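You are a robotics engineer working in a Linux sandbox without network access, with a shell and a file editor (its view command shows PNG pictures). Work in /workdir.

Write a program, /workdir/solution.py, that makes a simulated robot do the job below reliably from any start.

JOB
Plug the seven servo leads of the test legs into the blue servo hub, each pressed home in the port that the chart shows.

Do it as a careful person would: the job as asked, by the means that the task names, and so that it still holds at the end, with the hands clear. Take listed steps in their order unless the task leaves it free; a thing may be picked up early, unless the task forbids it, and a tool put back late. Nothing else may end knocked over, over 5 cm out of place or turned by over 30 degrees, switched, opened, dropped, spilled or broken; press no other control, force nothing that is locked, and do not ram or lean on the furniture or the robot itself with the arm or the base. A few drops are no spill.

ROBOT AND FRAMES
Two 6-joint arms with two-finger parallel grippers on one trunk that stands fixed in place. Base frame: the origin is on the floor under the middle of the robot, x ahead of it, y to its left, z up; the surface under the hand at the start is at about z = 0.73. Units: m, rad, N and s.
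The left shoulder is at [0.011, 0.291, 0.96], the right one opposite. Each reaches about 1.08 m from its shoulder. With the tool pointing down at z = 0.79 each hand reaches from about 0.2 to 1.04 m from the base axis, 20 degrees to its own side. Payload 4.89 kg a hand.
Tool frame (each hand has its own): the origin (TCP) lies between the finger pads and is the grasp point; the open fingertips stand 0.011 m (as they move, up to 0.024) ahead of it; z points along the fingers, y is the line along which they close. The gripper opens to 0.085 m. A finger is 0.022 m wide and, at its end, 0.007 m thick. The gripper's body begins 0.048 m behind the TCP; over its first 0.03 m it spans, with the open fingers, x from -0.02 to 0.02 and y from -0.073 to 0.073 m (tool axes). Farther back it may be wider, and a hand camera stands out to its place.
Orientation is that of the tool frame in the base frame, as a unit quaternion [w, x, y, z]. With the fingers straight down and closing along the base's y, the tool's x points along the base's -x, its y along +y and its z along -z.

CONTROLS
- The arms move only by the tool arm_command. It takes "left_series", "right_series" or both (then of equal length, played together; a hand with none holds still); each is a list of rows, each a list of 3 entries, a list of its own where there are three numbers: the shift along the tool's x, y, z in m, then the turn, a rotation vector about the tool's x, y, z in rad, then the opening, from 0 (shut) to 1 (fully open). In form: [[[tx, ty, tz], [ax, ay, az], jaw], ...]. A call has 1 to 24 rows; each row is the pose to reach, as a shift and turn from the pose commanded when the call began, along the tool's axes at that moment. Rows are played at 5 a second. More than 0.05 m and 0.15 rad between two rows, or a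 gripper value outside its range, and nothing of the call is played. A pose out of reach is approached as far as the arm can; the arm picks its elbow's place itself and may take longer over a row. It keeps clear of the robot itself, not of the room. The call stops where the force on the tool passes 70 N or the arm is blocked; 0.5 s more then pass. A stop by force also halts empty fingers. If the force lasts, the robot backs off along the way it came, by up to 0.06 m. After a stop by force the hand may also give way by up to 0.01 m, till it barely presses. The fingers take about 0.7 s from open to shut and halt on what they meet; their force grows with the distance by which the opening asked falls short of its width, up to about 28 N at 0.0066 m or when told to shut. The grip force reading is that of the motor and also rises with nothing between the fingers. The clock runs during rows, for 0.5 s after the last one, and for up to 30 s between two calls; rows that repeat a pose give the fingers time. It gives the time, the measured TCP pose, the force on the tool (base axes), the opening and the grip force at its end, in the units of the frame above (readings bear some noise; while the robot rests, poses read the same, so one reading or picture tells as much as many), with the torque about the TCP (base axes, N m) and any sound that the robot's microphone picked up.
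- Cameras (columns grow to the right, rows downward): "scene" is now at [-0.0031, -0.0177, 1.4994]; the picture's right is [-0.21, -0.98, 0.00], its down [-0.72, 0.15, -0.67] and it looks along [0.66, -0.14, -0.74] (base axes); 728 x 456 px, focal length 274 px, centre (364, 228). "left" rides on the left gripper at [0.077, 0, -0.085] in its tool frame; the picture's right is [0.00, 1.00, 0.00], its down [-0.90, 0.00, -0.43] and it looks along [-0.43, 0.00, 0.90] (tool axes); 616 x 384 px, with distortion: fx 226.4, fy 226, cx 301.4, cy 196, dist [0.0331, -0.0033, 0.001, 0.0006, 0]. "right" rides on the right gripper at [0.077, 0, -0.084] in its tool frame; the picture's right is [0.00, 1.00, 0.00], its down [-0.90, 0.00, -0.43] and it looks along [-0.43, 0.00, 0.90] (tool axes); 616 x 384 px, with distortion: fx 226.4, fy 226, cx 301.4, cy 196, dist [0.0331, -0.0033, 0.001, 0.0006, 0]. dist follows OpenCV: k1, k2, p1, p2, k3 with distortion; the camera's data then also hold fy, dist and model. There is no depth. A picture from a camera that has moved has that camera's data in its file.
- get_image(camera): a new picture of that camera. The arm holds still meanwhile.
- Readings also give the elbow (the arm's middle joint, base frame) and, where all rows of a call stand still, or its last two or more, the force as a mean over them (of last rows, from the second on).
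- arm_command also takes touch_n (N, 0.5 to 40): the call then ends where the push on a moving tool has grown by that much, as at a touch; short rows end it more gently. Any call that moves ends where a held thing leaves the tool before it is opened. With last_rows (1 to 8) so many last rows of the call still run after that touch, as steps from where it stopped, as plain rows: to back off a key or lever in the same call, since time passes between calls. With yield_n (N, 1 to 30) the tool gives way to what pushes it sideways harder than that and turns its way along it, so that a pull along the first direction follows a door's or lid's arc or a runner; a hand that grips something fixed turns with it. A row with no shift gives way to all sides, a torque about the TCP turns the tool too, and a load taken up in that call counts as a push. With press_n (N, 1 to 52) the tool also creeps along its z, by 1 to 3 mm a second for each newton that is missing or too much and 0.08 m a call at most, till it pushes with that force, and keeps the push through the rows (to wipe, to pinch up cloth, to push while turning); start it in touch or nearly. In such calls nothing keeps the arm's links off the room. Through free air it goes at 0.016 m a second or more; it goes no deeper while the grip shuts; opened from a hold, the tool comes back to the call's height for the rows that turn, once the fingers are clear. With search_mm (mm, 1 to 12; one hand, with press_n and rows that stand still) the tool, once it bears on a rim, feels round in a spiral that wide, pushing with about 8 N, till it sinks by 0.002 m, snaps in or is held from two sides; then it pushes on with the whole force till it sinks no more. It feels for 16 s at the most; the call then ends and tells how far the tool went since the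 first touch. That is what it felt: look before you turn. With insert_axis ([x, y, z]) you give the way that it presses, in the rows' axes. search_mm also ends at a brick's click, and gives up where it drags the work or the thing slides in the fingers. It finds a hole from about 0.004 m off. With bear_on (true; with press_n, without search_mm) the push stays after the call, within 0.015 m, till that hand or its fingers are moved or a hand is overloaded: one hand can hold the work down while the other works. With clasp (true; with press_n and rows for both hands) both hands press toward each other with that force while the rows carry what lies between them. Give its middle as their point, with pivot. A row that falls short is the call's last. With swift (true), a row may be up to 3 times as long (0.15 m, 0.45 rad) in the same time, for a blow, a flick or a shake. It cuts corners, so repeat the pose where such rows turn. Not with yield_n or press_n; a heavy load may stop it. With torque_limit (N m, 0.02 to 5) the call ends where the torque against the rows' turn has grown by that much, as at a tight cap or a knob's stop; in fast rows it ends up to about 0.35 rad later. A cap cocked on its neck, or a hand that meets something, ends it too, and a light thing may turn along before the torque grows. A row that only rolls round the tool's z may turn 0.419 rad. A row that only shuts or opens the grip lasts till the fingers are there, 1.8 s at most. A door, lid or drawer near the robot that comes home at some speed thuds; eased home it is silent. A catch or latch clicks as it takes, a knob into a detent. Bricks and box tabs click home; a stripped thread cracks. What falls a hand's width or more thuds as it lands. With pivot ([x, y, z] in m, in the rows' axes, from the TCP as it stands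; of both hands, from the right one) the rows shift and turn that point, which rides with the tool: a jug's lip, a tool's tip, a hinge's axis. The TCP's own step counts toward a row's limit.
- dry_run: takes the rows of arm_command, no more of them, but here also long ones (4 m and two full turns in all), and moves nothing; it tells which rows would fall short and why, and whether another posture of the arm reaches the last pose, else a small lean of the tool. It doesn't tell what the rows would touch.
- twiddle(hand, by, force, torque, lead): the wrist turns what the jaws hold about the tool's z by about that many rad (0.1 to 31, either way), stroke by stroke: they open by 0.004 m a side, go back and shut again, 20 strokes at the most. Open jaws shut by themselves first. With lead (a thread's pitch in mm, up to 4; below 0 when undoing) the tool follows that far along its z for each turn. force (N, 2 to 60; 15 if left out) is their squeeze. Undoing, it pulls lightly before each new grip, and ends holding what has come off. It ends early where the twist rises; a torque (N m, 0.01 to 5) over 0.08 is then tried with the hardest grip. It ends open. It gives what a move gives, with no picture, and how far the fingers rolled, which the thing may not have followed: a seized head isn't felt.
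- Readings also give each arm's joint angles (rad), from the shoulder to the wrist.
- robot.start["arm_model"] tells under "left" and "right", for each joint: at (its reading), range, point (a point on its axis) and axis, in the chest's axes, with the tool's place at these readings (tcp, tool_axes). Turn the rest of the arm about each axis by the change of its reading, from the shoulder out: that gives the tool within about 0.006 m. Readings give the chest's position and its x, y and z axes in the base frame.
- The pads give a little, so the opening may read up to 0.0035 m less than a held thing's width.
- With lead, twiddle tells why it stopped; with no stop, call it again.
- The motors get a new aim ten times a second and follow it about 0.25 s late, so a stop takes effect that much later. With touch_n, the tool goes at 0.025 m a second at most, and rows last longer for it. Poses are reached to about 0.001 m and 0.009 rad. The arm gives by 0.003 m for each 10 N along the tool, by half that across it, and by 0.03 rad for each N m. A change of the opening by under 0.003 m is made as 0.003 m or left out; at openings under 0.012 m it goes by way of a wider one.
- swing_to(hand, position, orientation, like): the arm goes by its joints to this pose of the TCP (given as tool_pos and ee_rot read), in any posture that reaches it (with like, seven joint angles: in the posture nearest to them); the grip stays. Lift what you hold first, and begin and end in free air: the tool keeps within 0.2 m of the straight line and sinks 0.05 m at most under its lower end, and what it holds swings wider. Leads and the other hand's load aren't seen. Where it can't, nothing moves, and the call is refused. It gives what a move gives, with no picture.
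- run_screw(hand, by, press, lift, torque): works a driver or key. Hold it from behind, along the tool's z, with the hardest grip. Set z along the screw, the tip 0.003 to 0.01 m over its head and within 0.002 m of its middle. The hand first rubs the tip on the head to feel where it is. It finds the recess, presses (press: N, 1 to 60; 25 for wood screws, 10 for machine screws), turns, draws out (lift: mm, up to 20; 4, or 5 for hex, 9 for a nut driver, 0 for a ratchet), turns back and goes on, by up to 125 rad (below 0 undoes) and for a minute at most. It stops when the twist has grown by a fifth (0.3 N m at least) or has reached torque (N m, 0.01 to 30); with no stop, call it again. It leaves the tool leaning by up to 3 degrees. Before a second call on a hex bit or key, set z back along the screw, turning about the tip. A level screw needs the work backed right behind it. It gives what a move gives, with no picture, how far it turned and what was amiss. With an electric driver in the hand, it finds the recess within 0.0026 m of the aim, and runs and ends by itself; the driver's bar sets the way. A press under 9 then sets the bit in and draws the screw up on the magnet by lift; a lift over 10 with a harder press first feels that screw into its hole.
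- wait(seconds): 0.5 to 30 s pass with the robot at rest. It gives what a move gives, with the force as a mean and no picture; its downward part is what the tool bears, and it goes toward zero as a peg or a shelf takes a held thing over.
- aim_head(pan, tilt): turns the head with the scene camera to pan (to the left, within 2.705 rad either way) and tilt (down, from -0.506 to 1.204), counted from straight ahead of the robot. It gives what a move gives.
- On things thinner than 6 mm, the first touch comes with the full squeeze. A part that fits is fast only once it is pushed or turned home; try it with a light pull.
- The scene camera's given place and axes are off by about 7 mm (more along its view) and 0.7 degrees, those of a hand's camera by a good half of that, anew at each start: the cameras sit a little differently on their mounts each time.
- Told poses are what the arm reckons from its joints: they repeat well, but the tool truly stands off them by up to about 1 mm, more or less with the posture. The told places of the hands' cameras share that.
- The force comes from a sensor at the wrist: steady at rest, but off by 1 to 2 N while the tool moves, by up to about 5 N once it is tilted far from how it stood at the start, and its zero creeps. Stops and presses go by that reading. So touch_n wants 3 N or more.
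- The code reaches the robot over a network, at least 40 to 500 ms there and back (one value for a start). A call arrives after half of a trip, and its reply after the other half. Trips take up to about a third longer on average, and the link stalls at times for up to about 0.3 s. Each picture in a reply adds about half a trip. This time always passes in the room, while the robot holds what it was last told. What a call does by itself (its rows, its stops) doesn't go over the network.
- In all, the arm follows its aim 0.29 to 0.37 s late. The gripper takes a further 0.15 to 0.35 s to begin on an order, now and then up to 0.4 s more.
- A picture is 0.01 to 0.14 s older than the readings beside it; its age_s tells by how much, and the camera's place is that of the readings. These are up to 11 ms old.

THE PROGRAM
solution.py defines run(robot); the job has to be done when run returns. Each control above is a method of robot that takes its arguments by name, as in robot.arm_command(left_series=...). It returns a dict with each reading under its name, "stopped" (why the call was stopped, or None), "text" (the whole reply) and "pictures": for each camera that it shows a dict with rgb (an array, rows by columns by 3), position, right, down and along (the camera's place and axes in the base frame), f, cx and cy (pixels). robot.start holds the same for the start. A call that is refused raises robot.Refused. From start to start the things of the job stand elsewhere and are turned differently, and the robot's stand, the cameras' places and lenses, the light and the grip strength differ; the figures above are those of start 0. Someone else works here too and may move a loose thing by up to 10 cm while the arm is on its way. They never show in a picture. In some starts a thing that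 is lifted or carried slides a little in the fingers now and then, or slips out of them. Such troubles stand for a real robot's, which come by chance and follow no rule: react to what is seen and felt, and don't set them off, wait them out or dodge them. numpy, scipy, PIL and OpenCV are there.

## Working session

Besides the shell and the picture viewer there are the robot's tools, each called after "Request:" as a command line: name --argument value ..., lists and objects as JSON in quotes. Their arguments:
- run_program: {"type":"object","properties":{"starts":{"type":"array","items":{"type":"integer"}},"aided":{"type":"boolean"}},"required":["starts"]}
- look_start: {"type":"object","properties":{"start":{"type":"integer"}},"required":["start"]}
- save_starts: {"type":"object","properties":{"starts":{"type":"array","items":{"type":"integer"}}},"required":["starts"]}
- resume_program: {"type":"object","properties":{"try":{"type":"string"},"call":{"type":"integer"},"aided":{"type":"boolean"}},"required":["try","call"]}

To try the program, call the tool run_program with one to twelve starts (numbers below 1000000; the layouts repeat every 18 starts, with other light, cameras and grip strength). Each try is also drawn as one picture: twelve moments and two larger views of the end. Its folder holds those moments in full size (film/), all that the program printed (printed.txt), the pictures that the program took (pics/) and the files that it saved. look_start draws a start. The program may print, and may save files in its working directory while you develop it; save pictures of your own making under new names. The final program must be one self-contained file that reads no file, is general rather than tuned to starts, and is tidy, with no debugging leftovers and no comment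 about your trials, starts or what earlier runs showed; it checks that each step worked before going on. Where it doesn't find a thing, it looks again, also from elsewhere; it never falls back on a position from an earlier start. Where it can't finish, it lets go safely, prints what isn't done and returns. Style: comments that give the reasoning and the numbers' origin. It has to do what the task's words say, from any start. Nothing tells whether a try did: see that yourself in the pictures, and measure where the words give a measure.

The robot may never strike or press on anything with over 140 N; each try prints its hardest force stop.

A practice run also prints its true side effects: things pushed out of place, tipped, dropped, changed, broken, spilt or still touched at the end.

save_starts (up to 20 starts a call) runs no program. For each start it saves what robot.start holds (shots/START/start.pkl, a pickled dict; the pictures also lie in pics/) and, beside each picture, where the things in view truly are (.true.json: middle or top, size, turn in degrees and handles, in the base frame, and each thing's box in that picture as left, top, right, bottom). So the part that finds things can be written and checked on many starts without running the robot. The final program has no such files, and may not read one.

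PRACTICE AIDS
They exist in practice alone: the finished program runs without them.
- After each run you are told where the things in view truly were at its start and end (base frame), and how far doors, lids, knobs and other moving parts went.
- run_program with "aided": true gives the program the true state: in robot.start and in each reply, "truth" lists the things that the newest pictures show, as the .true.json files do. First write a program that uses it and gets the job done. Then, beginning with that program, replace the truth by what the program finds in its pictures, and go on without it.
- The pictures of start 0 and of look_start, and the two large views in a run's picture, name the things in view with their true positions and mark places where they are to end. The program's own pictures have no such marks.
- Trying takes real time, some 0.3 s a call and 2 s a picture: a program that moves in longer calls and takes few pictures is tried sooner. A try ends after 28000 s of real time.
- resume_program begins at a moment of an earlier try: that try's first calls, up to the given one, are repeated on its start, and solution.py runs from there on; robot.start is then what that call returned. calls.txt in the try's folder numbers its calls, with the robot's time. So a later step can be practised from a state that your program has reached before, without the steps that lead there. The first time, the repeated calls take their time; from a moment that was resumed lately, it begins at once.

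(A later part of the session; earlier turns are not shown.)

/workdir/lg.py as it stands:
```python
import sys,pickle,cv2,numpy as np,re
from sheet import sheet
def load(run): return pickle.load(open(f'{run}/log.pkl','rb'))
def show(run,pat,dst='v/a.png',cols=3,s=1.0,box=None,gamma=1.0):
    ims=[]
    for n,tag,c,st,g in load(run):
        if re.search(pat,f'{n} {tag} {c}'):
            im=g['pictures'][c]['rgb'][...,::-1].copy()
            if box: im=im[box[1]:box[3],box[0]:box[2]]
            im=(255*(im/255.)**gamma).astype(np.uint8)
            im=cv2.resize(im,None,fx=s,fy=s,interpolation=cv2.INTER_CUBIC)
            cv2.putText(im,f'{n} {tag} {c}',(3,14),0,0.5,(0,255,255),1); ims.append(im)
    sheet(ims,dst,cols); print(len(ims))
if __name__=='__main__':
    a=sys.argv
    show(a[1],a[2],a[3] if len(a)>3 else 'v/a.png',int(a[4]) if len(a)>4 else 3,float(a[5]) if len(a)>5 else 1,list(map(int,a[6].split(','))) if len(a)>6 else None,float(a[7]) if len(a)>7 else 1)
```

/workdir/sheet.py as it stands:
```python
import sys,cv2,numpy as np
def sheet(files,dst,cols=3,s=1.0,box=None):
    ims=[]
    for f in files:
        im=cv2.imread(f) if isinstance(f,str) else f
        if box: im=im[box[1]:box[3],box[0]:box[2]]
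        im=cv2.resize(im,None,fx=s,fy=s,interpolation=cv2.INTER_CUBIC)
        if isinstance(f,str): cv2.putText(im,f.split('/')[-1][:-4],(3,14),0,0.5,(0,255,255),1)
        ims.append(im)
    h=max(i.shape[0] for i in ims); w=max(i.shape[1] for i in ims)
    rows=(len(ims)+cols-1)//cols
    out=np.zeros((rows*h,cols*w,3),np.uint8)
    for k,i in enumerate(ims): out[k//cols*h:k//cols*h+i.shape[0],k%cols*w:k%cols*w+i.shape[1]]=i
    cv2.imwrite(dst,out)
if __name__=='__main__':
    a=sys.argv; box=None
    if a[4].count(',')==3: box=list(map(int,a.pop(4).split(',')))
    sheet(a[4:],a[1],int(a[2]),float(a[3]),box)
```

Request:
run_program --starts '[2,12,18,21,22,24,26,27,29,32,33,35]' --aided true

```text
start 2: the program ran to its end; ended at 846 s after 396 calls; force stops 0; side effects: none; picture: runs/024_start2/film.png
truly, at the start (base frame, m): red lead middle [0.662, 0.026, 0.759]; red plug middle [0.516, 0.137, 0.735], turned 96.0 degrees; yellow lead middle [0.663, 0.003, 0.747]; yellow plug middle [0.55, 0.08, 0.735], turned 89.0 degrees; blue lead middle [0.643, -0.026, 0.735]; blue plug middle [0.53, 0.03, 0.735], turned 98.0 degrees; white lead middle [0.675, -0.151, 0.779]; white plug middle [0.644, -0.088, 0.735], turned 8.0 degrees; green lead middle [0.609, -0.262, 0.737]; green plug middle [0.479, -0.34, 0.735], turned 86.0 degrees; orange lead middle [0.667, -0.293, 0.747]; orange plug middle [0.548, -0.352, 0.735], turned 98.0 degrees; purple lead middle [0.665, -0.334, 0.76]; purple plug middle [0.532, -0.463, 0.735], turned 85.0 degrees; port chart middle [0.841, 0.177, 0.815], turned -69.0 degrees; mini servo middle [0.642, -0.61, 0.749], turned -82.0 degrees
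truly, at the end (base frame, m): red lead middle [0.663, -0.055, 0.784]; red plug middle [0.556, -0.095, 0.771], turned 91.0 degrees; yellow lead middle [0.605, -0.117, 0.777]; yellow plug middle [0.556, -0.206, 0.771], turned 91.0 degrees; blue lead middle [0.635, -0.061, 0.768]; blue plug middle [0.556, -0.066, 0.771], turned 90.0 degrees; white lead middle [0.632, -0.177, 0.811]; white plug middle [0.556, -0.177, 0.771], turned 91.0 degrees; green lead middle [0.624, -0.168, 0.784]; green plug middle [0.556, -0.123, 0.771], turned 89.0 degrees; orange lead middle [0.639, -0.256, 0.77]; orange plug middle [0.556, -0.234, 0.77], turned 91.0 degrees; purple lead middle [0.635, -0.227, 0.785]; purple plug middle [0.556, -0.15, 0.77], turned 90.0 degrees; mini servo middle [0.526, -0.61, 0.749], turned -99.0 degrees; mini servo middle [0.584, -0.61, 0.749], turned -78.0 degrees
#205 yellow miss
#212 yellow plug: it does not go in; laying it down for a new grip
#237 yellow miss
#243 yellow miss
#256 yellow miss
#263 yellow plug: it does not go in; laying it down for a new grip
#300 yellow miss
#306 yellow plug: it does not go in; laying it down for a new grip
#394 rises w -0.6 y -0.4 r 0.3 p -0.3 g 0.1 b 0.5 o -0.3
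#395 All seven leads are plugged in.

start 12: the program ran to its end; ended at 497 s after 274 calls; force stops 0; side effects: none; picture: runs/024_start12/film.png
truly, at the start (base frame, m): red lead middle [0.733, 0.18, 0.759]; red plug middle [0.615, 0.315, 0.735], turned 85.0 degrees; yellow lead middle [0.721, 0.153, 0.747]; yellow plug middle [0.611, 0.226, 0.735], turned 97.0 degrees; blue lead middle [0.665, 0.107, 0.735]; blue plug middle [0.531, 0.152, 0.735], turned 95.0 degrees; white lead middle [0.724, -0.021, 0.779]; white plug middle [0.685, 0.024, 0.735], turned 8.0 degrees; green lead middle [0.698, -0.119, 0.735]; green plug middle [0.587, -0.154, 0.735], turned 83.0 degrees; orange lead middle [0.718, -0.159, 0.747]; orange plug middle [0.613, -0.254, 0.735], turned 85.0 degrees; purple lead middle [0.699, -0.172, 0.76]; purple plug middle [0.544, -0.278, 0.735], turned 95.0 degrees; port chart middle [0.903, 0.289, 0.815], turned -84.0 degrees; mini servo middle [0.634, -0.46, 0.749], turned -78.0 degrees
truly, at the end (base frame, m): red lead middle [0.71, 0.096, 0.784]; red plug middle [0.606, 0.055, 0.771], turned 91.0 degrees; yellow lead middle [0.656, 0.033, 0.777]; yellow plug middle [0.606, -0.056, 0.77], turned 90.0 degrees; blue lead middle [0.684, 0.089, 0.767]; blue plug middle [0.606, 0.084, 0.77], turned 90.0 degrees; white lead middle [0.681, -0.03, 0.813]; white plug middle [0.607, -0.027, 0.771], turned 90.0 degrees; green lead middle [0.669, -0.037, 0.779]; green plug middle [0.606, 0.027, 0.771], turned 89.0 degrees; orange lead middle [0.692, -0.102, 0.777]; orange plug middle [0.606, -0.084, 0.771], turned 90.0 degrees; purple lead middle [0.681, -0.078, 0.785]; purple plug middle [0.606, 0.0, 0.77], turned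 90.0 degrees; mini servo middle [0.576, -0.46, 0.749], turned -99.0 degrees; mini servo middle [0.57, -0.535, 0.749], turned -84.0 degrees
#83 white miss
#272 rises p 0.3 w -0.2 b 0.6 o -0.1 r 0.6 y -0.3 g 0.9
#273 All seven leads are plugged in.

start 18: the program ran to its end; ended at 484 s after 268 calls; force stops 0; side effects: none; picture: runs/024_start18/film.png
truly, at the start (base frame, m): red lead middle [0.703, 0.027, 0.759]; red plug middle [0.557, 0.147, 0.735], turned 91.0 degrees; yellow lead middle [0.688, -0.003, 0.747]; yellow plug middle [0.555, 0.065, 0.735], turned 90.0 degrees; blue lead middle [0.674, -0.04, 0.735]; blue plug middle [0.545, -0.005, 0.735], turned 92.0 degrees; white lead middle [0.722, -0.171, 0.779]; white plug middle [0.682, -0.124, 0.735], turned 8.0 degrees; green lead middle [0.711, -0.273, 0.735]; green plug middle [0.607, -0.323, 0.735], turned 95.0 degrees; orange lead middle [0.717, -0.303, 0.747]; orange plug middle [0.605, -0.387, 0.735], turned 93.0 degrees; purple lead middle [0.722, -0.328, 0.759]; purple plug middle [0.585, -0.445, 0.735], turned 87.0 degrees; mini servo middle [0.634, -0.61, 0.749], turned -78.0 degrees; mini servo middle [0.576, -0.61, 0.749], turned -99.0 degrees
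truly, at the end (base frame, m): red lead middle [0.709, -0.052, 0.784]; red plug middle [0.606, -0.094, 0.771], turned 90.0 degrees; yellow lead middle [0.655, -0.116, 0.779]; yellow plug middle [0.606, -0.206, 0.77], turned 90.0 degrees; blue lead middle [0.684, -0.059, 0.766]; blue plug middle [0.606, -0.066, 0.77], turned 90.0 degrees; white lead middle [0.681, -0.179, 0.813]; white plug middle [0.606, -0.177, 0.771], turned 91.0 degrees; green lead middle [0.668, -0.185, 0.779]; green plug middle [0.606, -0.123, 0.771], turned 89.0 degrees; orange lead middle [0.69, -0.255, 0.773]; orange plug middle [0.606, -0.234, 0.771], turned 91.0 degrees; purple lead middle [0.682, -0.228, 0.784]; purple plug middle [0.606, -0.15, 0.77], turned 90.0 degrees; mini servo middle [0.576, -0.61, 0.749], turned -99.0 degrees; mini servo middle [0.634, -0.61, 0.749], turned -78.0 degrees
#266 rises g 0.0 r 0.3 y -0.4 o 0.1 b -0.1 w -0.5 p -0.3
#267 All seven leads are plugged in.

start 21: the program ran to its end; ended at 481 s after 266 calls; force stops 0; side effects: none; picture: runs/024_start21/film.png
truly, at the start (base frame, m): red lead middle [0.656, 0.077, 0.759]; red plug middle [0.51, 0.202, 0.735], turned 84.0 degrees; yellow lead middle [0.626, 0.055, 0.748]; yellow plug middle [0.499, 0.155, 0.735], turned 95.0 degrees; blue lead middle [0.633, 0.019, 0.735]; blue plug middle [0.511, 0.074, 0.735], turned 85.0 degrees; white lead middle [0.677, -0.104, 0.779]; white plug middle [0.649, -0.043, 0.735], turned 6.0 degrees; green lead middle [0.629, -0.216, 0.735]; green plug middle [0.503, -0.265, 0.735], turned 90.0 degrees; orange lead middle [0.656, -0.248, 0.747]; orange plug middle [0.533, -0.313, 0.735], turned 89.0 degrees; purple lead middle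 [0.686, -0.277, 0.759]; purple plug middle [0.565, -0.385, 0.735], turned 83.0 degrees; port chart middle [0.787, 0.271, 0.815], turned -87.0 degrees; mini servo middle [0.526, -0.56, 0.749], turned -99.0 degrees
truly, at the end (base frame, m): red lead middle [0.661, -0.003, 0.783]; red plug middle [0.556, -0.044, 0.771], turned 91.0 degrees; yellow lead middle [0.613, -0.074, 0.776]; yellow plug middle [0.556, -0.156, 0.771], turned 90.0 degrees; blue lead middle [0.635, -0.009, 0.766]; blue plug middle [0.557, -0.016, 0.771], turned 90.0 degrees; white lead middle [0.63, -0.128, 0.813]; white plug middle [0.556, -0.127, 0.771], turned 89.0 degrees; green lead middle [0.62, -0.138, 0.777]; green plug middle [0.556, -0.074, 0.771], turned 90.0 degrees; orange lead middle [0.639, -0.206, 0.772]; orange plug middle [0.556, -0.185, 0.771], turned 91.0 degrees; purple lead middle [0.633, -0.177, 0.784]; purple plug middle [0.556, -0.1, 0.77], turned 90.0 degrees; mini servo middle [0.526, -0.56, 0.749], turned -99.0 degrees; mini servo middle [0.584, -0.56, 0.749], turned -78.0 degrees
#264 rises o 0.4 b 0.8 y 0.3 r 0.3 g 1.1 w -0.3 p 0.2
#265 All seven leads are plugged in.

start 22: the program ran to its end; ended at 568 s after 265 calls; force stops 0; side effects: none; picture: runs/024_start22/film.png
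truly, at the start (base frame, m): red lead middle [0.736, 0.07, 0.758]; red plug middle [0.605, 0.167, 0.735], turned 90.0 degrees; yellow lead middle [0.693, 0.051, 0.747]; yellow plug middle [0.564, 0.129, 0.735], turned 90.0 degrees; blue lead middle [0.66, 0.01, 0.736]; blue plug middle [0.528, 0.086, 0.735], turned 83.0 degrees; white lead middle [0.711, -0.1, 0.779]; white plug middle [0.671, -0.036, 0.735], turned 4.0 degrees; green lead middle [0.7, -0.223, 0.735]; green plug middle [0.589, -0.274, 0.735], turned 91.0 degrees; orange lead middle [0.722, -0.254, 0.747]; orange plug middle [0.615, -0.339, 0.735], turned 96.0 degrees; purple lead middle [0.703, -0.281, 0.76]; purple plug middle [0.564, -0.409, 0.735], turned 84.0 degrees; mini servo middle [0.576, -0.56, 0.749], turned -99.0 degrees; mini servo middle [0.634, -0.56, 0.749], turned -78.0 degrees
truly, at the end (base frame, m): red lead middle [0.706, -0.001, 0.781]; red plug middle [0.606, -0.044, 0.771], turned 90.0 degrees; yellow lead middle [0.653, -0.065, 0.781]; yellow plug middle [0.606, -0.156, 0.77], turned 90.0 degrees; blue lead middle [0.68, -0.011, 0.762]; blue plug middle [0.606, -0.016, 0.77], turned 90.0 degrees; white lead middle [0.681, -0.127, 0.812]; white plug middle [0.606, -0.128, 0.771], turned 91.0 degrees; green lead middle [0.669, -0.136, 0.778]; green plug middle [0.606, -0.073, 0.771], turned 89.0 degrees; orange lead middle [0.689, -0.206, 0.773]; orange plug middle [0.606, -0.184, 0.771], turned 90.0 degrees; purple lead middle [0.687, -0.177, 0.786]; purple plug middle [0.606, -0.1, 0.771], turned 90.0 degrees; mini servo middle [0.576, -0.56, 0.749], turned -99.0 degrees; mini servo middle [0.634, -0.56, 0.749], turned -78.0 degrees
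#263 rises w -0.7 r 0.2 p -0.1 b 0.1 g 0.4 y -0.3 o -0.2
#264 All seven leads are plugged in.

start 24: the program ran to its end; ended at 716 s after 369 calls; force stops 0; side effects: none; picture: runs/024_start24/film.png
truly, at the start (base frame, m): red lead middle [0.705, 0.22, 0.759]; red plug middle [0.549, 0.316, 0.735], turned 93.0 degrees; yellow lead middle [0.701, 0.201, 0.747]; yellow plug middle [0.578, 0.269, 0.735], turned 96.0 degrees; blue lead middle [0.67, 0.157, 0.735]; blue plug middle [0.539, 0.19, 0.735], turned 95.0 degrees; white lead middle [0.717, 0.037, 0.779]; white plug middle [0.686, 0.091, 0.735], turned -3.0 degrees; green lead middle [0.675, -0.065, 0.735]; green plug middle [0.547, -0.119, 0.735], turned 85.0 degrees; orange lead middle [0.702, -0.097, 0.747]; orange plug middle [0.577, -0.162, 0.735], turned 92.0 degrees; purple lead middle [0.713, -0.119, 0.759]; purple plug middle [0.562, -0.206, 0.735], turned 86.0 degrees; mini servo middle [0.634, -0.41, 0.749], turned -78.0 degrees; mini servo middle [0.692, -0.41, 0.749], turned -82.0 degrees
truly, at the end (base frame, m): red lead middle [0.715, 0.146, 0.783]; red plug middle [0.606, 0.106, 0.771], turned 92.0 degrees; yellow lead middle [0.656, 0.084, 0.777]; yellow plug middle [0.606, -0.006, 0.77], turned 90.0 degrees; blue lead middle [0.682, 0.138, 0.768]; blue plug middle [0.606, 0.134, 0.771], turned 91.0 degrees; white lead middle [0.682, 0.021, 0.813]; white plug middle [0.607, 0.023, 0.771], turned 90.0 degrees; green lead middle [0.673, 0.015, 0.777]; green plug middle [0.606, 0.076, 0.771], turned 90.0 degrees; orange lead middle [0.689, -0.055, 0.772]; orange plug middle [0.606, -0.034, 0.77], turned 91.0 degrees; purple lead middle [0.683, -0.028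, 0.784]; purple plug middle [0.606, 0.05, 0.77], turned 90.0 degrees; mini servo middle [0.576, -0.41, 0.749], turned -99.0 degrees; mini servo middle [0.57, -0.485, 0.749], turned -84.0 degrees
#200 yellow miss
#210 yellow miss
#223 yellow miss
#257 red miss
#286 blue plug: it does not go in; laying it down for a new grip
#318 blue miss
#325 blue plug: it does not go in; laying it down for a new grip
#352 blue miss
#367 rises b 0.2 o -0.8 g 0.6 p -0.3 y -0.6 r -0.2 w -0.0
#368 All seven leads are plugged in.

start 26: the program ran to its end; ended at 468 s after 265 calls; force stops 0; side effects: none; picture: runs/024_start26/film.png
truly, at the start (base frame, m): red lead middle [0.656, 0.227, 0.759]; red plug middle [0.511, 0.345, 0.735], turned 92.0 degrees; yellow lead middle [0.652, 0.206, 0.747]; yellow plug middle [0.534, 0.3, 0.735], turned 87.0 degrees; blue lead middle [0.614, 0.159, 0.735]; blue plug middle [0.48, 0.215, 0.735], turned 95.0 degrees; white lead middle [0.666, 0.013, 0.781]; white plug middle [0.628, 0.047, 0.735], turned -4.0 degrees; green lead middle [0.627, -0.068, 0.735]; green plug middle [0.502, -0.125, 0.735], turned 85.0 degrees; orange lead middle [0.659, -0.105, 0.747]; orange plug middle [0.544, -0.189, 0.735], turned 88.0 degrees; purple lead middle [0.674, -0.126, 0.759]; purple plug middle [0.538, -0.242, 0.735], turned 96.0 degrees; port chart middle [0.784, 0.338, 0.815], turned -94.0 degrees; mini servo middle [0.526, -0.41, 0.749], turned -99.0 degrees
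truly, at the end (base frame, m): red lead middle [0.658, 0.148, 0.785]; red plug middle [0.556, 0.106, 0.77], turned 91.0 degrees; yellow lead middle [0.602, 0.084, 0.782]; yellow plug middle [0.556, -0.006, 0.77], turned 90.0 degrees; blue lead middle [0.633, 0.137, 0.768]; blue plug middle [0.556, 0.134, 0.77], turned 90.0 degrees; white lead middle [0.632, 0.025, 0.815]; white plug middle [0.556, 0.023, 0.771], turned 89.0 degrees; green lead middle [0.624, 0.02, 0.777]; green plug middle [0.556, 0.078, 0.771], turned 90.0 degrees; orange lead middle [0.641, -0.055, 0.774]; orange plug middle [0.556, -0.035, 0.771], turned 91.0 degrees; purple lead middle [0.632, -0.028, 0.783]; purple plug middle [0.556, 0.05, 0.77], turned 90.0 degrees; mini servo middle [0.526, -0.41, 0.749], turned -99.0 degrees; mini servo middle [0.52, -0.485, 0.749], turned -84.0 degrees
#263 rises p 0.2 r 0.3 y -0.0 w -0.2 o 0.4 b 0.2 g 0.3
#264 All seven leads are plugged in.

start 27: the program ran to its end; ended at 551 s after 267 calls; force stops 0; side effects: none; picture: runs/024_start27/film.png
truly, at the start (base frame, m): red lead middle [0.715, 0.081, 0.759]; red plug middle [0.581, 0.213, 0.735], turned 87.0 degrees; yellow lead middle [0.711, 0.059, 0.747]; yellow plug middle [0.602, 0.161, 0.735], turned 85.0 degrees; blue lead middle [0.676, 0.026, 0.736]; blue plug middle [0.559, 0.118, 0.735], turned 86.0 degrees; white lead middle [0.708, -0.109, 0.779]; white plug middle [0.662, -0.053, 0.735], turned 3.0 degrees; green lead middle [0.688, -0.218, 0.735]; green plug middle [0.569, -0.264, 0.735], turned 88.0 degrees; orange lead middle [0.71, -0.254, 0.747]; orange plug middle [0.595, -0.329, 0.735], turned 83.0 degrees; purple lead middle [0.736, -0.272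, 0.758]; purple plug middle [0.608, -0.381, 0.735], turned 96.0 degrees; mini servo middle [0.576, -0.56, 0.749], turned -99.0 degrees; mini servo middle [0.634, -0.56, 0.749], turned -78.0 degrees
truly, at the end (base frame, m): red lead middle [0.711, -0.004, 0.784]; red plug middle [0.606, -0.044, 0.771], turned 91.0 degrees; yellow lead middle [0.654, -0.065, 0.786]; yellow plug middle [0.606, -0.156, 0.77], turned 91.0 degrees; blue lead middle [0.685, -0.012, 0.767]; blue plug middle [0.606, -0.016, 0.77], turned 90.0 degrees; white lead middle [0.681, -0.124, 0.812]; white plug middle [0.606, -0.126, 0.771], turned 90.0 degrees; green lead middle [0.67, -0.135, 0.777]; green plug middle [0.606, -0.072, 0.771], turned 89.0 degrees; orange lead middle [0.689, -0.206, 0.775]; orange plug middle [0.606, -0.185, 0.771], turned 91.0 degrees; purple lead middle [0.681, -0.176, 0.785]; purple plug middle [0.606, -0.1, 0.77], turned 90.0 degrees; mini servo middle [0.576, -0.56, 0.749], turned -99.0 degrees; mini servo middle [0.634, -0.56, 0.749], turned -78.0 degrees
#265 rises o 0.1 p -0.6 y -0.6 r 0.3 w -1.1 b 0.2 g 0.3
#266 All seven leads are plugged in.

start 29: the program ran to its end; ended at 524 s after 272 calls; force stops 0; side effects: none; picture: runs/024_start29/film.png
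truly, at the start (base frame, m): red lead middle [0.686, 0.121, 0.758]; red plug middle [0.557, 0.225, 0.735], turned 86.0 degrees; yellow lead middle [0.621, 0.105, 0.749]; yellow plug middle [0.499, 0.219, 0.735], turned 92.0 degrees; blue lead middle [0.612, 0.067, 0.738]; blue plug middle [0.485, 0.151, 0.735], turned 91.0 degrees; white lead middle [0.668, -0.085, 0.781]; white plug middle [0.631, -0.048, 0.735], turned -3.0 degrees; green lead middle [0.625, -0.157, 0.735]; green plug middle [0.496, -0.188, 0.735], turned 94.0 degrees; orange lead middle [0.674, -0.196, 0.747]; orange plug middle [0.565, -0.252, 0.735], turned 90.0 degrees; purple lead middle [0.679, -0.233, 0.759]; purple plug middle [0.552, -0.37, 0.735], turned 93.0 degrees; port chart middle [0.846, 0.291, 0.815], turned -86.0 degrees; mini servo middle [0.642, -0.51, 0.749], turned -82.0 degrees
truly, at the end (base frame, m): red lead middle [0.653, 0.05, 0.78]; red plug middle [0.556, 0.006, 0.77], turned 90.0 degrees; yellow lead middle [0.613, -0.029, 0.775]; yellow plug middle [0.556, -0.106, 0.77], turned 91.0 degrees; blue lead middle [0.628, 0.036, 0.76]; blue plug middle [0.556, 0.034, 0.77], turned 90.0 degrees; white lead middle [0.628, -0.08, 0.813]; white plug middle [0.556, -0.077, 0.771], turned 89.0 degrees; green lead middle [0.618, -0.087, 0.777]; green plug middle [0.556, -0.023, 0.771], turned 89.0 degrees; orange lead middle [0.64, -0.157, 0.771]; orange plug middle [0.556, -0.134, 0.771], turned 90.0 degrees; purple lead middle [0.639, -0.127, 0.785]; purple plug middle [0.556, -0.05, 0.77], turned 90.0 degrees; mini servo middle [0.526, -0.51, 0.749], turned -99.0 degrees; mini servo middle [0.584, -0.51, 0.749], turned -78.0 degrees
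#98 green laid out from c [ 0.4972 -0.1884  0.7357] yaw 95 tilt 90 up 1.00 to c [ 0.4969 -0.1915  0.7362] yaw 80 tilt 90 right
#270 rises p -0.2 o -0.2 r 0.1 w -0.4 g 0.5 b 0.0 y -0.3
#271 All seven leads are plugged in.

start 32: the program ran to its end; ended at 481 s after 265 calls; force stops 0; side effects: none; picture: runs/024_start32/film.png
truly, at the start (base frame, m): red lead middle [0.714, 0.133, 0.759]; red plug middle [0.585, 0.267, 0.735], turned 91.0 degrees; yellow lead middle [0.712, 0.109, 0.747]; yellow plug middle [0.605, 0.207, 0.735], turned 95.0 degrees; blue lead middle [0.667, 0.063, 0.735]; blue plug middle [0.537, 0.128, 0.735], turned 88.0 degrees; white lead middle [0.711, -0.077, 0.78]; white plug middle [0.669, -0.034, 0.735], turned -1.0 degrees; green lead middle [0.674, -0.172, 0.736]; green plug middle [0.553, -0.254, 0.735], turned 89.0 degrees; orange lead middle [0.702, -0.206, 0.747]; orange plug middle [0.583, -0.299, 0.735], turned 91.0 degrees; purple lead middle [0.723, -0.227, 0.759]; purple plug middle [0.586, -0.337, 0.735], turned 83.0 degrees; mini servo middle [0.634, -0.51, 0.749], turned -78.0 degrees; mini servo middle [0.692, -0.51, 0.749], turned -82.0 degrees
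truly, at the end (base frame, m): red lead middle [0.708, 0.046, 0.787]; red plug middle [0.606, 0.006, 0.771], turned 90.0 degrees; yellow lead middle [0.653, -0.017, 0.79]; yellow plug middle [0.606, -0.106, 0.77], turned 90.0 degrees; blue lead middle [0.685, 0.037, 0.77]; blue plug middle [0.606, 0.034, 0.77], turned 90.0 degrees; white lead middle [0.682, -0.074, 0.814]; white plug middle [0.606, -0.077, 0.771], turned 89.0 degrees; green lead middle [0.676, -0.077, 0.776]; green plug middle [0.606, -0.022, 0.771], turned 89.0 degrees; orange lead middle [0.691, -0.156, 0.774]; orange plug middle [0.606, -0.135, 0.771], turned 91.0 degrees; purple lead middle [0.68, -0.127, 0.785]; purple plug middle [0.606, -0.05, 0.77], turned 90.0 degrees; mini servo middle [0.576, -0.51, 0.749], turned -99.0 degrees; mini servo middle [0.634, -0.51, 0.749], turned -78.0 degrees
#263 rises o 0.4 r 0.2 p -0.1 b 0.4 g 0.5 y -0.0 w -0.2
#264 All seven leads are plugged in.

start 33: the program ran to its end; ended at 543 s after 267 calls; force stops 0; side effects: none; picture: runs/024_start33/film.png
truly, at the start (base frame, m): red lead middle [0.704, 0.174, 0.759]; red plug middle [0.552, 0.278, 0.735], turned 96.0 degrees; yellow lead middle [0.699, 0.153, 0.747]; yellow plug middle [0.575, 0.237, 0.735], turned 86.0 degrees; blue lead middle [0.676, 0.118, 0.735]; blue plug middle [0.551, 0.177, 0.735], turned 95.0 degrees; white lead middle [0.707, -0.021, 0.78]; white plug middle [0.666, 0.026, 0.735], turned -5.0 degrees; green lead middle [0.696, -0.127, 0.735]; green plug middle [0.585, -0.196, 0.735], turned 86.0 degrees; orange lead middle [0.71, -0.156, 0.747]; orange plug middle [0.597, -0.244, 0.735], turned 89.0 degrees; purple lead middle [0.707,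 -0.186, 0.761]; purple plug middle [0.574, -0.322, 0.735], turned 85.0 degrees; port chart middle [0.913, 0.337, 0.815], turned -85.0 degrees; mini servo middle [0.576, -0.46, 0.749], turned -99.0 degrees
truly, at the end (base frame, m): red lead middle [0.712, 0.096, 0.784]; red plug middle [0.606, 0.056, 0.771], turned 90.0 degrees; yellow lead middle [0.655, 0.034, 0.779]; yellow plug middle [0.606, -0.056, 0.77], turned 90.0 degrees; blue lead middle [0.684, 0.089, 0.768]; blue plug middle [0.606, 0.084, 0.77], turned 90.0 degrees; white lead middle [0.682, -0.023, 0.813]; white plug middle [0.606, -0.027, 0.771], turned 90.0 degrees; green lead middle [0.673, -0.031, 0.778]; green plug middle [0.606, 0.028, 0.771], turned 89.0 degrees; orange lead middle [0.691, -0.104, 0.775]; orange plug middle [0.606, -0.085, 0.771], turned 90.0 degrees; purple lead middle [0.685, -0.075, 0.787]; purple plug middle [0.606, 0.0, 0.77], turned 90.0 degrees; mini servo middle [0.576, -0.46, 0.749], turned -99.0 degrees; mini servo middle [0.57, -0.535, 0.749], turned -84.0 degrees
#265 rises o 0.2 y -0.3 p -0.5 g 1.4 w -0.6 r 0.5 b 0.5
#266 All seven leads are plugged in.

start 35: the program ran to its end; ended at 524 s after 288 calls; force stops 0; side effects: none; picture: runs/024_start35/film.png
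truly, at the start (base frame, m): red lead middle [0.741, 0.171, 0.758]; red plug middle [0.616, 0.279, 0.735], turned 85.0 degrees; yellow lead middle [0.707, 0.149, 0.747]; yellow plug middle [0.584, 0.221, 0.735], turned 83.0 degrees; blue lead middle [0.664, 0.108, 0.735]; blue plug middle [0.53, 0.162, 0.735], turned 91.0 degrees; white lead middle [0.707, 0.0, 0.78]; white plug middle [0.661, 0.063, 0.735], turned 5.0 degrees; green lead middle [0.67, -0.11, 0.735]; green plug middle [0.538, -0.16, 0.735], turned 92.0 degrees; orange lead middle [0.679, -0.148, 0.747]; orange plug middle [0.542, -0.228, 0.735], turned 93.0 degrees; purple lead middle [0.723, -0.175, 0.759]; purple plug middle [0.586, -0.278, 0.735], turned 87.0 degrees; mini servo middle [0.634, -0.46, 0.749], turned -78.0 degrees; mini servo middle [0.692, -0.46, 0.749], turned -82.0 degrees
truly, at the end (base frame, m): red lead middle [0.706, 0.098, 0.782]; red plug middle [0.606, 0.056, 0.771], turned 91.0 degrees; yellow lead middle [0.655, 0.034, 0.777]; yellow plug middle [0.606, -0.056, 0.77], turned 90.0 degrees; blue lead middle [0.68, 0.089, 0.763]; blue plug middle [0.606, 0.084, 0.77], turned 90.0 degrees; white lead middle [0.681, -0.027, 0.811]; white plug middle [0.607, -0.028, 0.771], turned 91.0 degrees; green lead middle [0.672, -0.036, 0.774]; green plug middle [0.606, 0.027, 0.771], turned 90.0 degrees; orange lead middle [0.686, -0.106, 0.773]; orange plug middle [0.606, -0.084, 0.77], turned 90.0 degrees; purple lead middle [0.694, -0.076, 0.784]; purple plug middle [0.606, 0.0, 0.77], turned 90.0 degrees; mini servo middle [0.576, -0.46, 0.749], turned -99.0 degrees; mini servo middle [0.57, -0.535, 0.749], turned -84.0 degrees
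#215 red laid out from c [0.6163 0.2794 0.7362] yaw 86 tilt 90 up 1.00 to c [0.61   0.2792 0.7362] yaw 86 tilt 90 up left
#265 blue plug: it stands proud; drawing it out again
#266  heard pop
#286 rises b 0.1 w -0.0 y -0.5 p -0.2 r 0.3 g 1.3 o -0.4
#287 All seven leads are plugged in.
```

```bash
cd /workdir; for s in 2 24; do echo start $s; grep -E "picked|regard \[|touch |PRINT|snap" runs/024_start$s/detail.txt | sed -E 's/ c \[[^]]*\] yaw -?[0-9]+ tilt [0-9]+ up -?[0-9.]+//; s/truth \[[^]]*\]//' | cut -c1-110 | awk -F'[# ]' '$2>=170'; done; echo; grep -h "regard \[" runs/020*/detail.txt runs/024*/detail.txt | awk '{print $NF}' | sort -n | uniq -c | tr '\n' ';'
```

```text
start 2
#172 orange regard [0.3895 0.2836 0.2881]  yaw 90.0 tilt 0
#187 yellow picked  yaw 89.0 tilt 90 hold [0.0979 0.     0.2288] left 0.0151
#191 yellow regard [ 0.0979 -0.0242  0.0672]  yaw 89.0 tilt 1
#193 touch 0.1 slide 0.1
#209 yellow regard [ 0.0979 -0.1331  9.433 ]  yaw 90.0 tilt 21
#212 touch -0.9 slide -10.3
#212 PRINT yellow plug: it does not go in; laying it down for a new grip
#223 yellow picked  yaw 60.0 tilt 60 hold [-0.0138  0.     -0.374 ] left 0.0151
#227 yellow regard [-0.0138 -0.2823 -1.7819]  yaw 91.0 tilt 11
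#230 touch -0.5 slide 1.3
#260 yellow regard [-0.0138 -0.253   5.8057]  yaw 90.0 tilt 15
#263 touch -1.7 slide -7.5
#263 PRINT yellow plug: it does not go in; laying it down for a new grip
#280 yellow picked  yaw 62.0 tilt 59 hold [-0.1515  0.      0.1054] left 0.0147
#283 yellow regard [-0.1515  0.0175  0.0012]  yaw 90.0 tilt 3
#285 touch 0.3 slide 0.3
#304 yellow regard [-0.1515  0.2019  9.7768]  yaw 90.0 tilt 25
#306 touch 0.3 slide -9.4
#306 PRINT yellow plug: it does not go in; laying it down for a new grip
#317 yellow picked  yaw 60.0 tilt 57 hold [0.3427 0.     0.1944] left 0.0151
#320 yellow regard [ 0.3427  0.0601 -0.4688]  yaw 91.0 tilt 4
#323 touch 0.1 slide 0.6
#328 heard snap stop None
#332 yellow regard [ 0.3427 -0.0765 -0.6041]  yaw 91.0 tilt 2
#346 red picked  yaw 96.0 tilt 90 hold [-0.2021  0.     -0.1788] left 0.0147
#349 red regard [-0.2021 -0.4005  0.0484]  yaw 90.0 tilt 0
#351 touch 0.3 slide 0.3
#356 heard snap stop None
#360 red regard [-0.2021 -0.2908  0.199 ]  yaw 90.0 tilt 4
#374 blue picked  yaw 98.0 tilt 90 hold [ 0.5979  0.     -0.4517] left 0.0151
#377 blue regard [ 0.5979 -0.4641 -0.1774]  yaw 90.0 tilt 1
#379 touch 0.7 slide 0.9
#384 heard snap stop None
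#388 blue regard [ 0.5979  0.0877 -0.1303]  yaw 90.0 tilt 3
#394 PRINT rises w -0.6 y -0.4 r 0.3 p -0.3 g 0.1 b 0.5 o -0.3
#395 PRINT All seven leads are plugged in.
start 24
#173 orange regard [-0.2215 -0.6408 -0.7073]  yaw 90.0 tilt 0
#188 yellow picked  yaw 96.0 tilt 90 hold [-0.3412  0.      0.1553] left 0.0153
#192 yellow regard [-0.3412 -0.0539  0.2901]  yaw 90.0 tilt 2
#194 touch -0.3 slide -0.6
#214 yellow regard [-0.3412 -0.1482  0.1978]  yaw 90.0 tilt 2
#217 touch -0.8 slide -1.0
#228 heard snap stop None
#232 yellow regard [-0.3412 -0.3487  0.5368]  yaw 90.0 tilt 1
#246 red picked  yaw 93.0 tilt 90 hold [-0.2412  0.      0.525 ] left 0.0148
#249 red regard [-0.2412  0.1085  2.3049]  yaw 90.0 tilt 0
#251 touch -0.1 slide -2.4
#262 heard snap stop None
#266 red regard [-0.2412 -0.3646  0.9335]  yaw 90.0 tilt 1
#280 blue picked  yaw 95.0 tilt 90 hold [0.4588 0.     0.8608] left 0.0148
#283 blue regard [ 0.4588 -0.3676  2.2685]  yaw 90.0 tilt 1
#286 touch -0.7 slide -3.0
#286 PRINT blue plug: it does not go in; laying it down for a new grip
#299 blue picked  yaw 100.0 tilt 71 hold [ 0.1024  0.     -0.2135] left 0.0153
#302 blue regard [ 0.1024 -0.1517 -2.1342]  yaw 92.0 tilt 17
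#304 touch 0.7 slide 2.8
#322 blue regard [0.1024 0.5242 9.2423]  yaw 90.0 tilt 38
#325 touch -2.5 slide -11.8
#325 PRINT blue plug: it does not go in; laying it down for a new grip
#341 blue picked  yaw 100.0 tilt 93 hold [-0.0412  0.     -0.1196] left 0.0148
#344 blue regard [-0.0412 -0.2575  1.9235]  yaw 90.0 tilt 4
#346 touch 0.1 slide -1.8
#357 heard snap stop None
#361 blue regard [-0.0412 -0.0552  2.0241]  yaw 91.0 tilt 3
#367 PRINT rises b 0.2 o -0.8 g 0.6 p -0.3 y -0.6 r -0.2 w -0.0
#368 PRINT All seven leads are plugged in.

    124 0;    141 1;     25 2;     29 3;     15 4;      6 5;      2 6;      1 11;      1 14;      1 15;      1 17;      2 21;      1 25;      1 38;
```

```bash
cd /workdir && awk -F'[# ]' '$2>=185 && $2<=335' runs/024_start2/detail.txt | cut -c1-150 | grep -v "  fit\|find_l\|find_t" | head -130; python3 lg.py runs/024_start2 '^(19\d|2\d\d|3[0-3]\d) yellow (pick|regard)' v/b.png 4 1.5 150,100,460,384 0.7
```

```text
#187 yellow picked c [0.5521 0.0796 0.7369] yaw 89 tilt 90 up 1.00 truth [0.55, 0.08, 0.735] yaw 89.0 tilt 90 hold [0.0979 0.     0.2288] left 0.0151
#191 yellow regard [ 0.0979 -0.0242  0.0672] c [ 0.5432 -0.2057  0.8043] yaw -17 tilt 0 up -0.00 truth [0.544, -0.205, 0.803] yaw 89.0 tilt 1
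#193   bear [-13.4  -0.2   8.2] [0.5 0.2 4. ]
#193 touch 0.1 slide 0.1
#196   bear [-0.2  0.2  8.2] [-0.9  1.   5.9]
#197   bear [-0.2  0.1  8.2] [-1.7  2.2 13.5]
#198   bear [-0.7 -0.1  7.7] [-3.1  0.8 20.2]
#199   bear [-1.4  0.   6.5] [-2.2 -0.7 18.7]
#200   bear [-3.   0.1  3.5] [-4.5  1.8 21.5]
#201   bear [-3.7 -0.3  0.9] [-7.2  2.3 23.4]
#202   bear [-4.6 -0.4 -1. ] [-6.6 -0.4 23.4]
#203   bear [-5.4 -0.3 -2.8] [-7.1  0.3 25.4]
#204   bear [-5.4 -0.2 -2.7] [-4.7  0.7 28.4]
#205   bear [-5.9 -0.1 -2.9] [-0.1  0.1  3.2]
#209 yellow regard [ 0.0979 -0.1331  9.433 ] c [ 0.5432 -0.2057  0.8146] yaw 270 tilt 0 up -0.00 truth [0.544, -0.205, 0.813] yaw 90.0 tilt 21
#211   bear [-13.4  -0.2   7.3] [-0.8  0.5  2.9]
#212   bear [-13.4  -0.2   7.3] [-2.   1.4  7.1]
#212 touch -0.9 slide -10.3
#212 PRINT yellow plug: it does not go in; laying it down for a new grip
#215 heard None stop stopped in row 3 (left hand): the force on the tool changed by as much as was asked; the commanded pose now lies on the 
#218 find_between_fingers yellow 0.69 c [0.5545 0.0807 0.742 ] yaw 73 tilt 63 up 0.89
#220 find_between_fingers yellow 0.82 c [0.5522 0.0823 0.7399] yaw 61 tilt 72 up 0.95
#223 yellow picked c [0.5522 0.0823 0.7399] yaw 61 tilt 72 up 0.95 truth [0.55, 0.083, 0.741] yaw 60.0 tilt 60 hold [-0.0138  0.     -0.374 ] left 0.0
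#227 yellow regard [-0.0138 -0.2823 -1.7819] c [ 0.5437 -0.2058  0.8031] yaw 236 tilt 0 up -0.00 truth [0.542, -0.206, 0.802] yaw 91.0 tilt 11
#229   bear [-13.7  -0.1   7.5] [0.2 0.1 2.8]
#230   bear [-13.6  -0.3   7.5] [-0.4  0.9  7.2]
#230 touch -0.5 slide 1.3
#233   bear [-0.3 -0.1  7.2] [0.4 0.4 6.1]
#234   bear [-0.4 -0.1  7.1] [-0.8  1.4 13.8]
#235   bear [-0.5 -0.2  7.1] [-1.7  0.4 18.8]
#236   bear [-0.6 -0.4  7. ] [-2.   2.9 21.1]
#237   bear [-0.6 -0.5  7. ] [ 0.7 -0.2  2.9]
#240   bear [1.4 0.2 7.3] [-1.   0.7  6.2]
#241   bear [1.3 0.  7.3] [-1.4  1.7 14.1]
#242   bear [ 1.1 -0.2  7.2] [-2.3  2.7 19.9]
#243   bear [ 1.1 -0.2  7.2] [ 0.7 -0.3  3.2]
#246   bear [-2.9  0.5  5.6] [-1.   0.3  4.7]
#247   bear [-2.8  0.2  5.3] [-0.9  1.  10.1]
#248   bear [-2.7  0.2  4.4] [-0.8  2.1 16. ]
#249   bear [-2.6 -0.3  4.1] [-2.4  1.2 22.7]
#250   bear [-2.8 -0.1  3.6] [-2.7  1.6 26.5]
#251   bear [-4.3 -0.1  1.8] [-2.9  1.6 24.6]
#252   bear [-4.7 -0.1 -1. ] [-2.7 -1.3 23.4]
#253   bear [-4.8 -0.1 -3.4] [-2.8  0.7 24.3]
#254   bear [-5.   0.  -4.8] [-2.2  2.6 26.2]
#255   bear [-4.9  0.  -4.8] [-2.5 -0.3 28.4]
#256   bear [-5.4  0.2 -4.4] [0.4 0.4 4.2]
#260 yellow regard [-0.0138 -0.253   5.8057] c [ 0.544  -0.2063  0.8129] yaw 90 tilt 0 up 0.00 truth [0.543, -0.206, 0.812] yaw 90.0 tilt 15
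#262   bear [-14.1  -0.2   6.5] [0.9 0.  2.2]
#263   bear [-14.2  -0.4   6.4] [0.9 0.4 6.7]
#263 touch -1.7 slide -7.5
#263 PRINT yellow plug: it does not go in; laying it down for a new grip
#266 heard None stop stopped in row 3 (left hand): the force on the tool changed by as much as was asked; the commanded pose now lies on the 
#273 yellow located c [0.551  0.077  0.7417] yaw 64 tilt 64 up 0.90 truth [0.549, 0.077, 0.741] yaw 62.0 tilt 59
#277 find_between_fingers yellow 0.85 c [0.5509 0.077  0.742 ] yaw 63 tilt 63 up 0.89
#280 yellow picked c [0.5509 0.077  0.742 ] yaw 63 tilt 63 up 0.89 truth [0.549, 0.077, 0.741] yaw 62.0 tilt 59 hold [-0.1515  0.      0.1054] left 0.
#283 yellow regard [-0.1515  0.0175  0.0012] c [ 0.5436 -0.2056  0.8041] yaw -25 tilt 0 up -0.00 truth [0.543, -0.206, 0.802] yaw 90.0 tilt 3
#285   bear [-14.3  -0.7   8.3] [-0.4  0.8  4.6]
#285 touch 0.3 slide 0.3
#288   bear [-0.2 -0.4  8.1] [-0.5  1.2  6. ]
#289   bear [-0.2 -0.4  8.2] [-1.2 -0.6 12.7]
#290   bear [-0.2 -0.4  8. ] [-2.2  3.5 20.7]
#291   bear [-0.9 -0.5  7.2] [-2.   0.3 19.9]
#292   bear [-1.1 -0.8  6.7] [-2.1  0.5 21.4]
#293   bear [-1.1 -0.8  6.2] [-2.3  0.4 20.1]
#294   bear [-3.  -0.6  4.1] [-4.6 -1.5 23.8]
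#295   bear [-4.9 -0.7  1.3] [-7.5  1.9 22.9]
#296   bear [-6.  -0.7 -1.4] [-7.4  0.2 24.3]
#297   bear [-6.3 -0.5 -2.3] [-7.7  1.  25.8]
#298   bear [-6.7 -0.6 -2.9] [-7.5  1.  27.9]
#299   bear [-6.6 -0.5 -2.9] [-4.8  0.  29. ]
#300   bear [-6.9 -0.1 -2.8] [ 0.  -0.2  3.1]
#304 yellow regard [-0.1515  0.2019  9.7768] c [ 0.5436 -0.2062  0.8146] yaw 144 tilt 0 up 0.00 truth [0.543, -0.206, 0.812] yaw 90.0 tilt 25
#306   bear [-14.    0.1   8.4] [-0.8  0.4  3.8]
#306 touch 0.3 slide -9.4
#306 PRINT yellow plug: it does not go in; laying it down for a new grip
#309 heard None stop stopped in row 3 (left hand): the force on the tool changed by as much as was asked; the commanded pose now lies on the 
#312 find_between_fingers yellow 0.70 c [0.5549 0.08   0.742 ] yaw 73 tilt 63 up 0.89
#314 find_between_fingers yellow 0.81 c [0.5528 0.0823 0.742 ] yaw 62 tilt 63 up 0.89
#317 yellow picked c [0.5528 0.0823 0.742 ] yaw 62 tilt 63 up 0.89 truth [0.551, 0.082, 0.742] yaw 60.0 tilt 57 hold [0.3427 0.     0.1944] left 0.015
#320 yellow regard [ 0.3427  0.0601 -0.4688] c [ 0.5433 -0.206   0.8035] yaw 90 tilt 0 up 0.00 truth [0.542, -0.206, 0.802] yaw 91.0 tilt 4
#322   bear [-14.4   0.1   8.3] [-0.7  0.8  3.5]
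#323   bear [-14.4  -0.3   8.2] [-1.1  1.5  8.8]
#323 touch 0.1 slide 0.6
#326   bear [-0.9 -0.4  7.2] [-1.2 -0.1  5.2]
#327   bear [-1.  -0.2  5.2] [-0.9 -1.6  9.9]
#328 heard snap stop None
#328   bear [-0.7 -0.3  0.5] [-0.6 -0.3  8.2]
#329   bear [-0.7 -0.3  0.4] [-1.8  0.7 13.6]
#330   bear [-0.7 -0.4  0.2] [-2.6  2.4 21.4]
#331   bear [-0.6 -0.4  0.2] [ 0.  -1.   3.7]
#332 yellow regard [ 0.3427 -0.0765 -0.6041] c [ 0.5569 -0.2064  0.772 ] yaw 254 tilt 0 up -0.00 truth [0.555, -0.206, 0.77] yaw 91.0 tilt 2
#332 rise 0.0
#334 let go 0.0181
13
```

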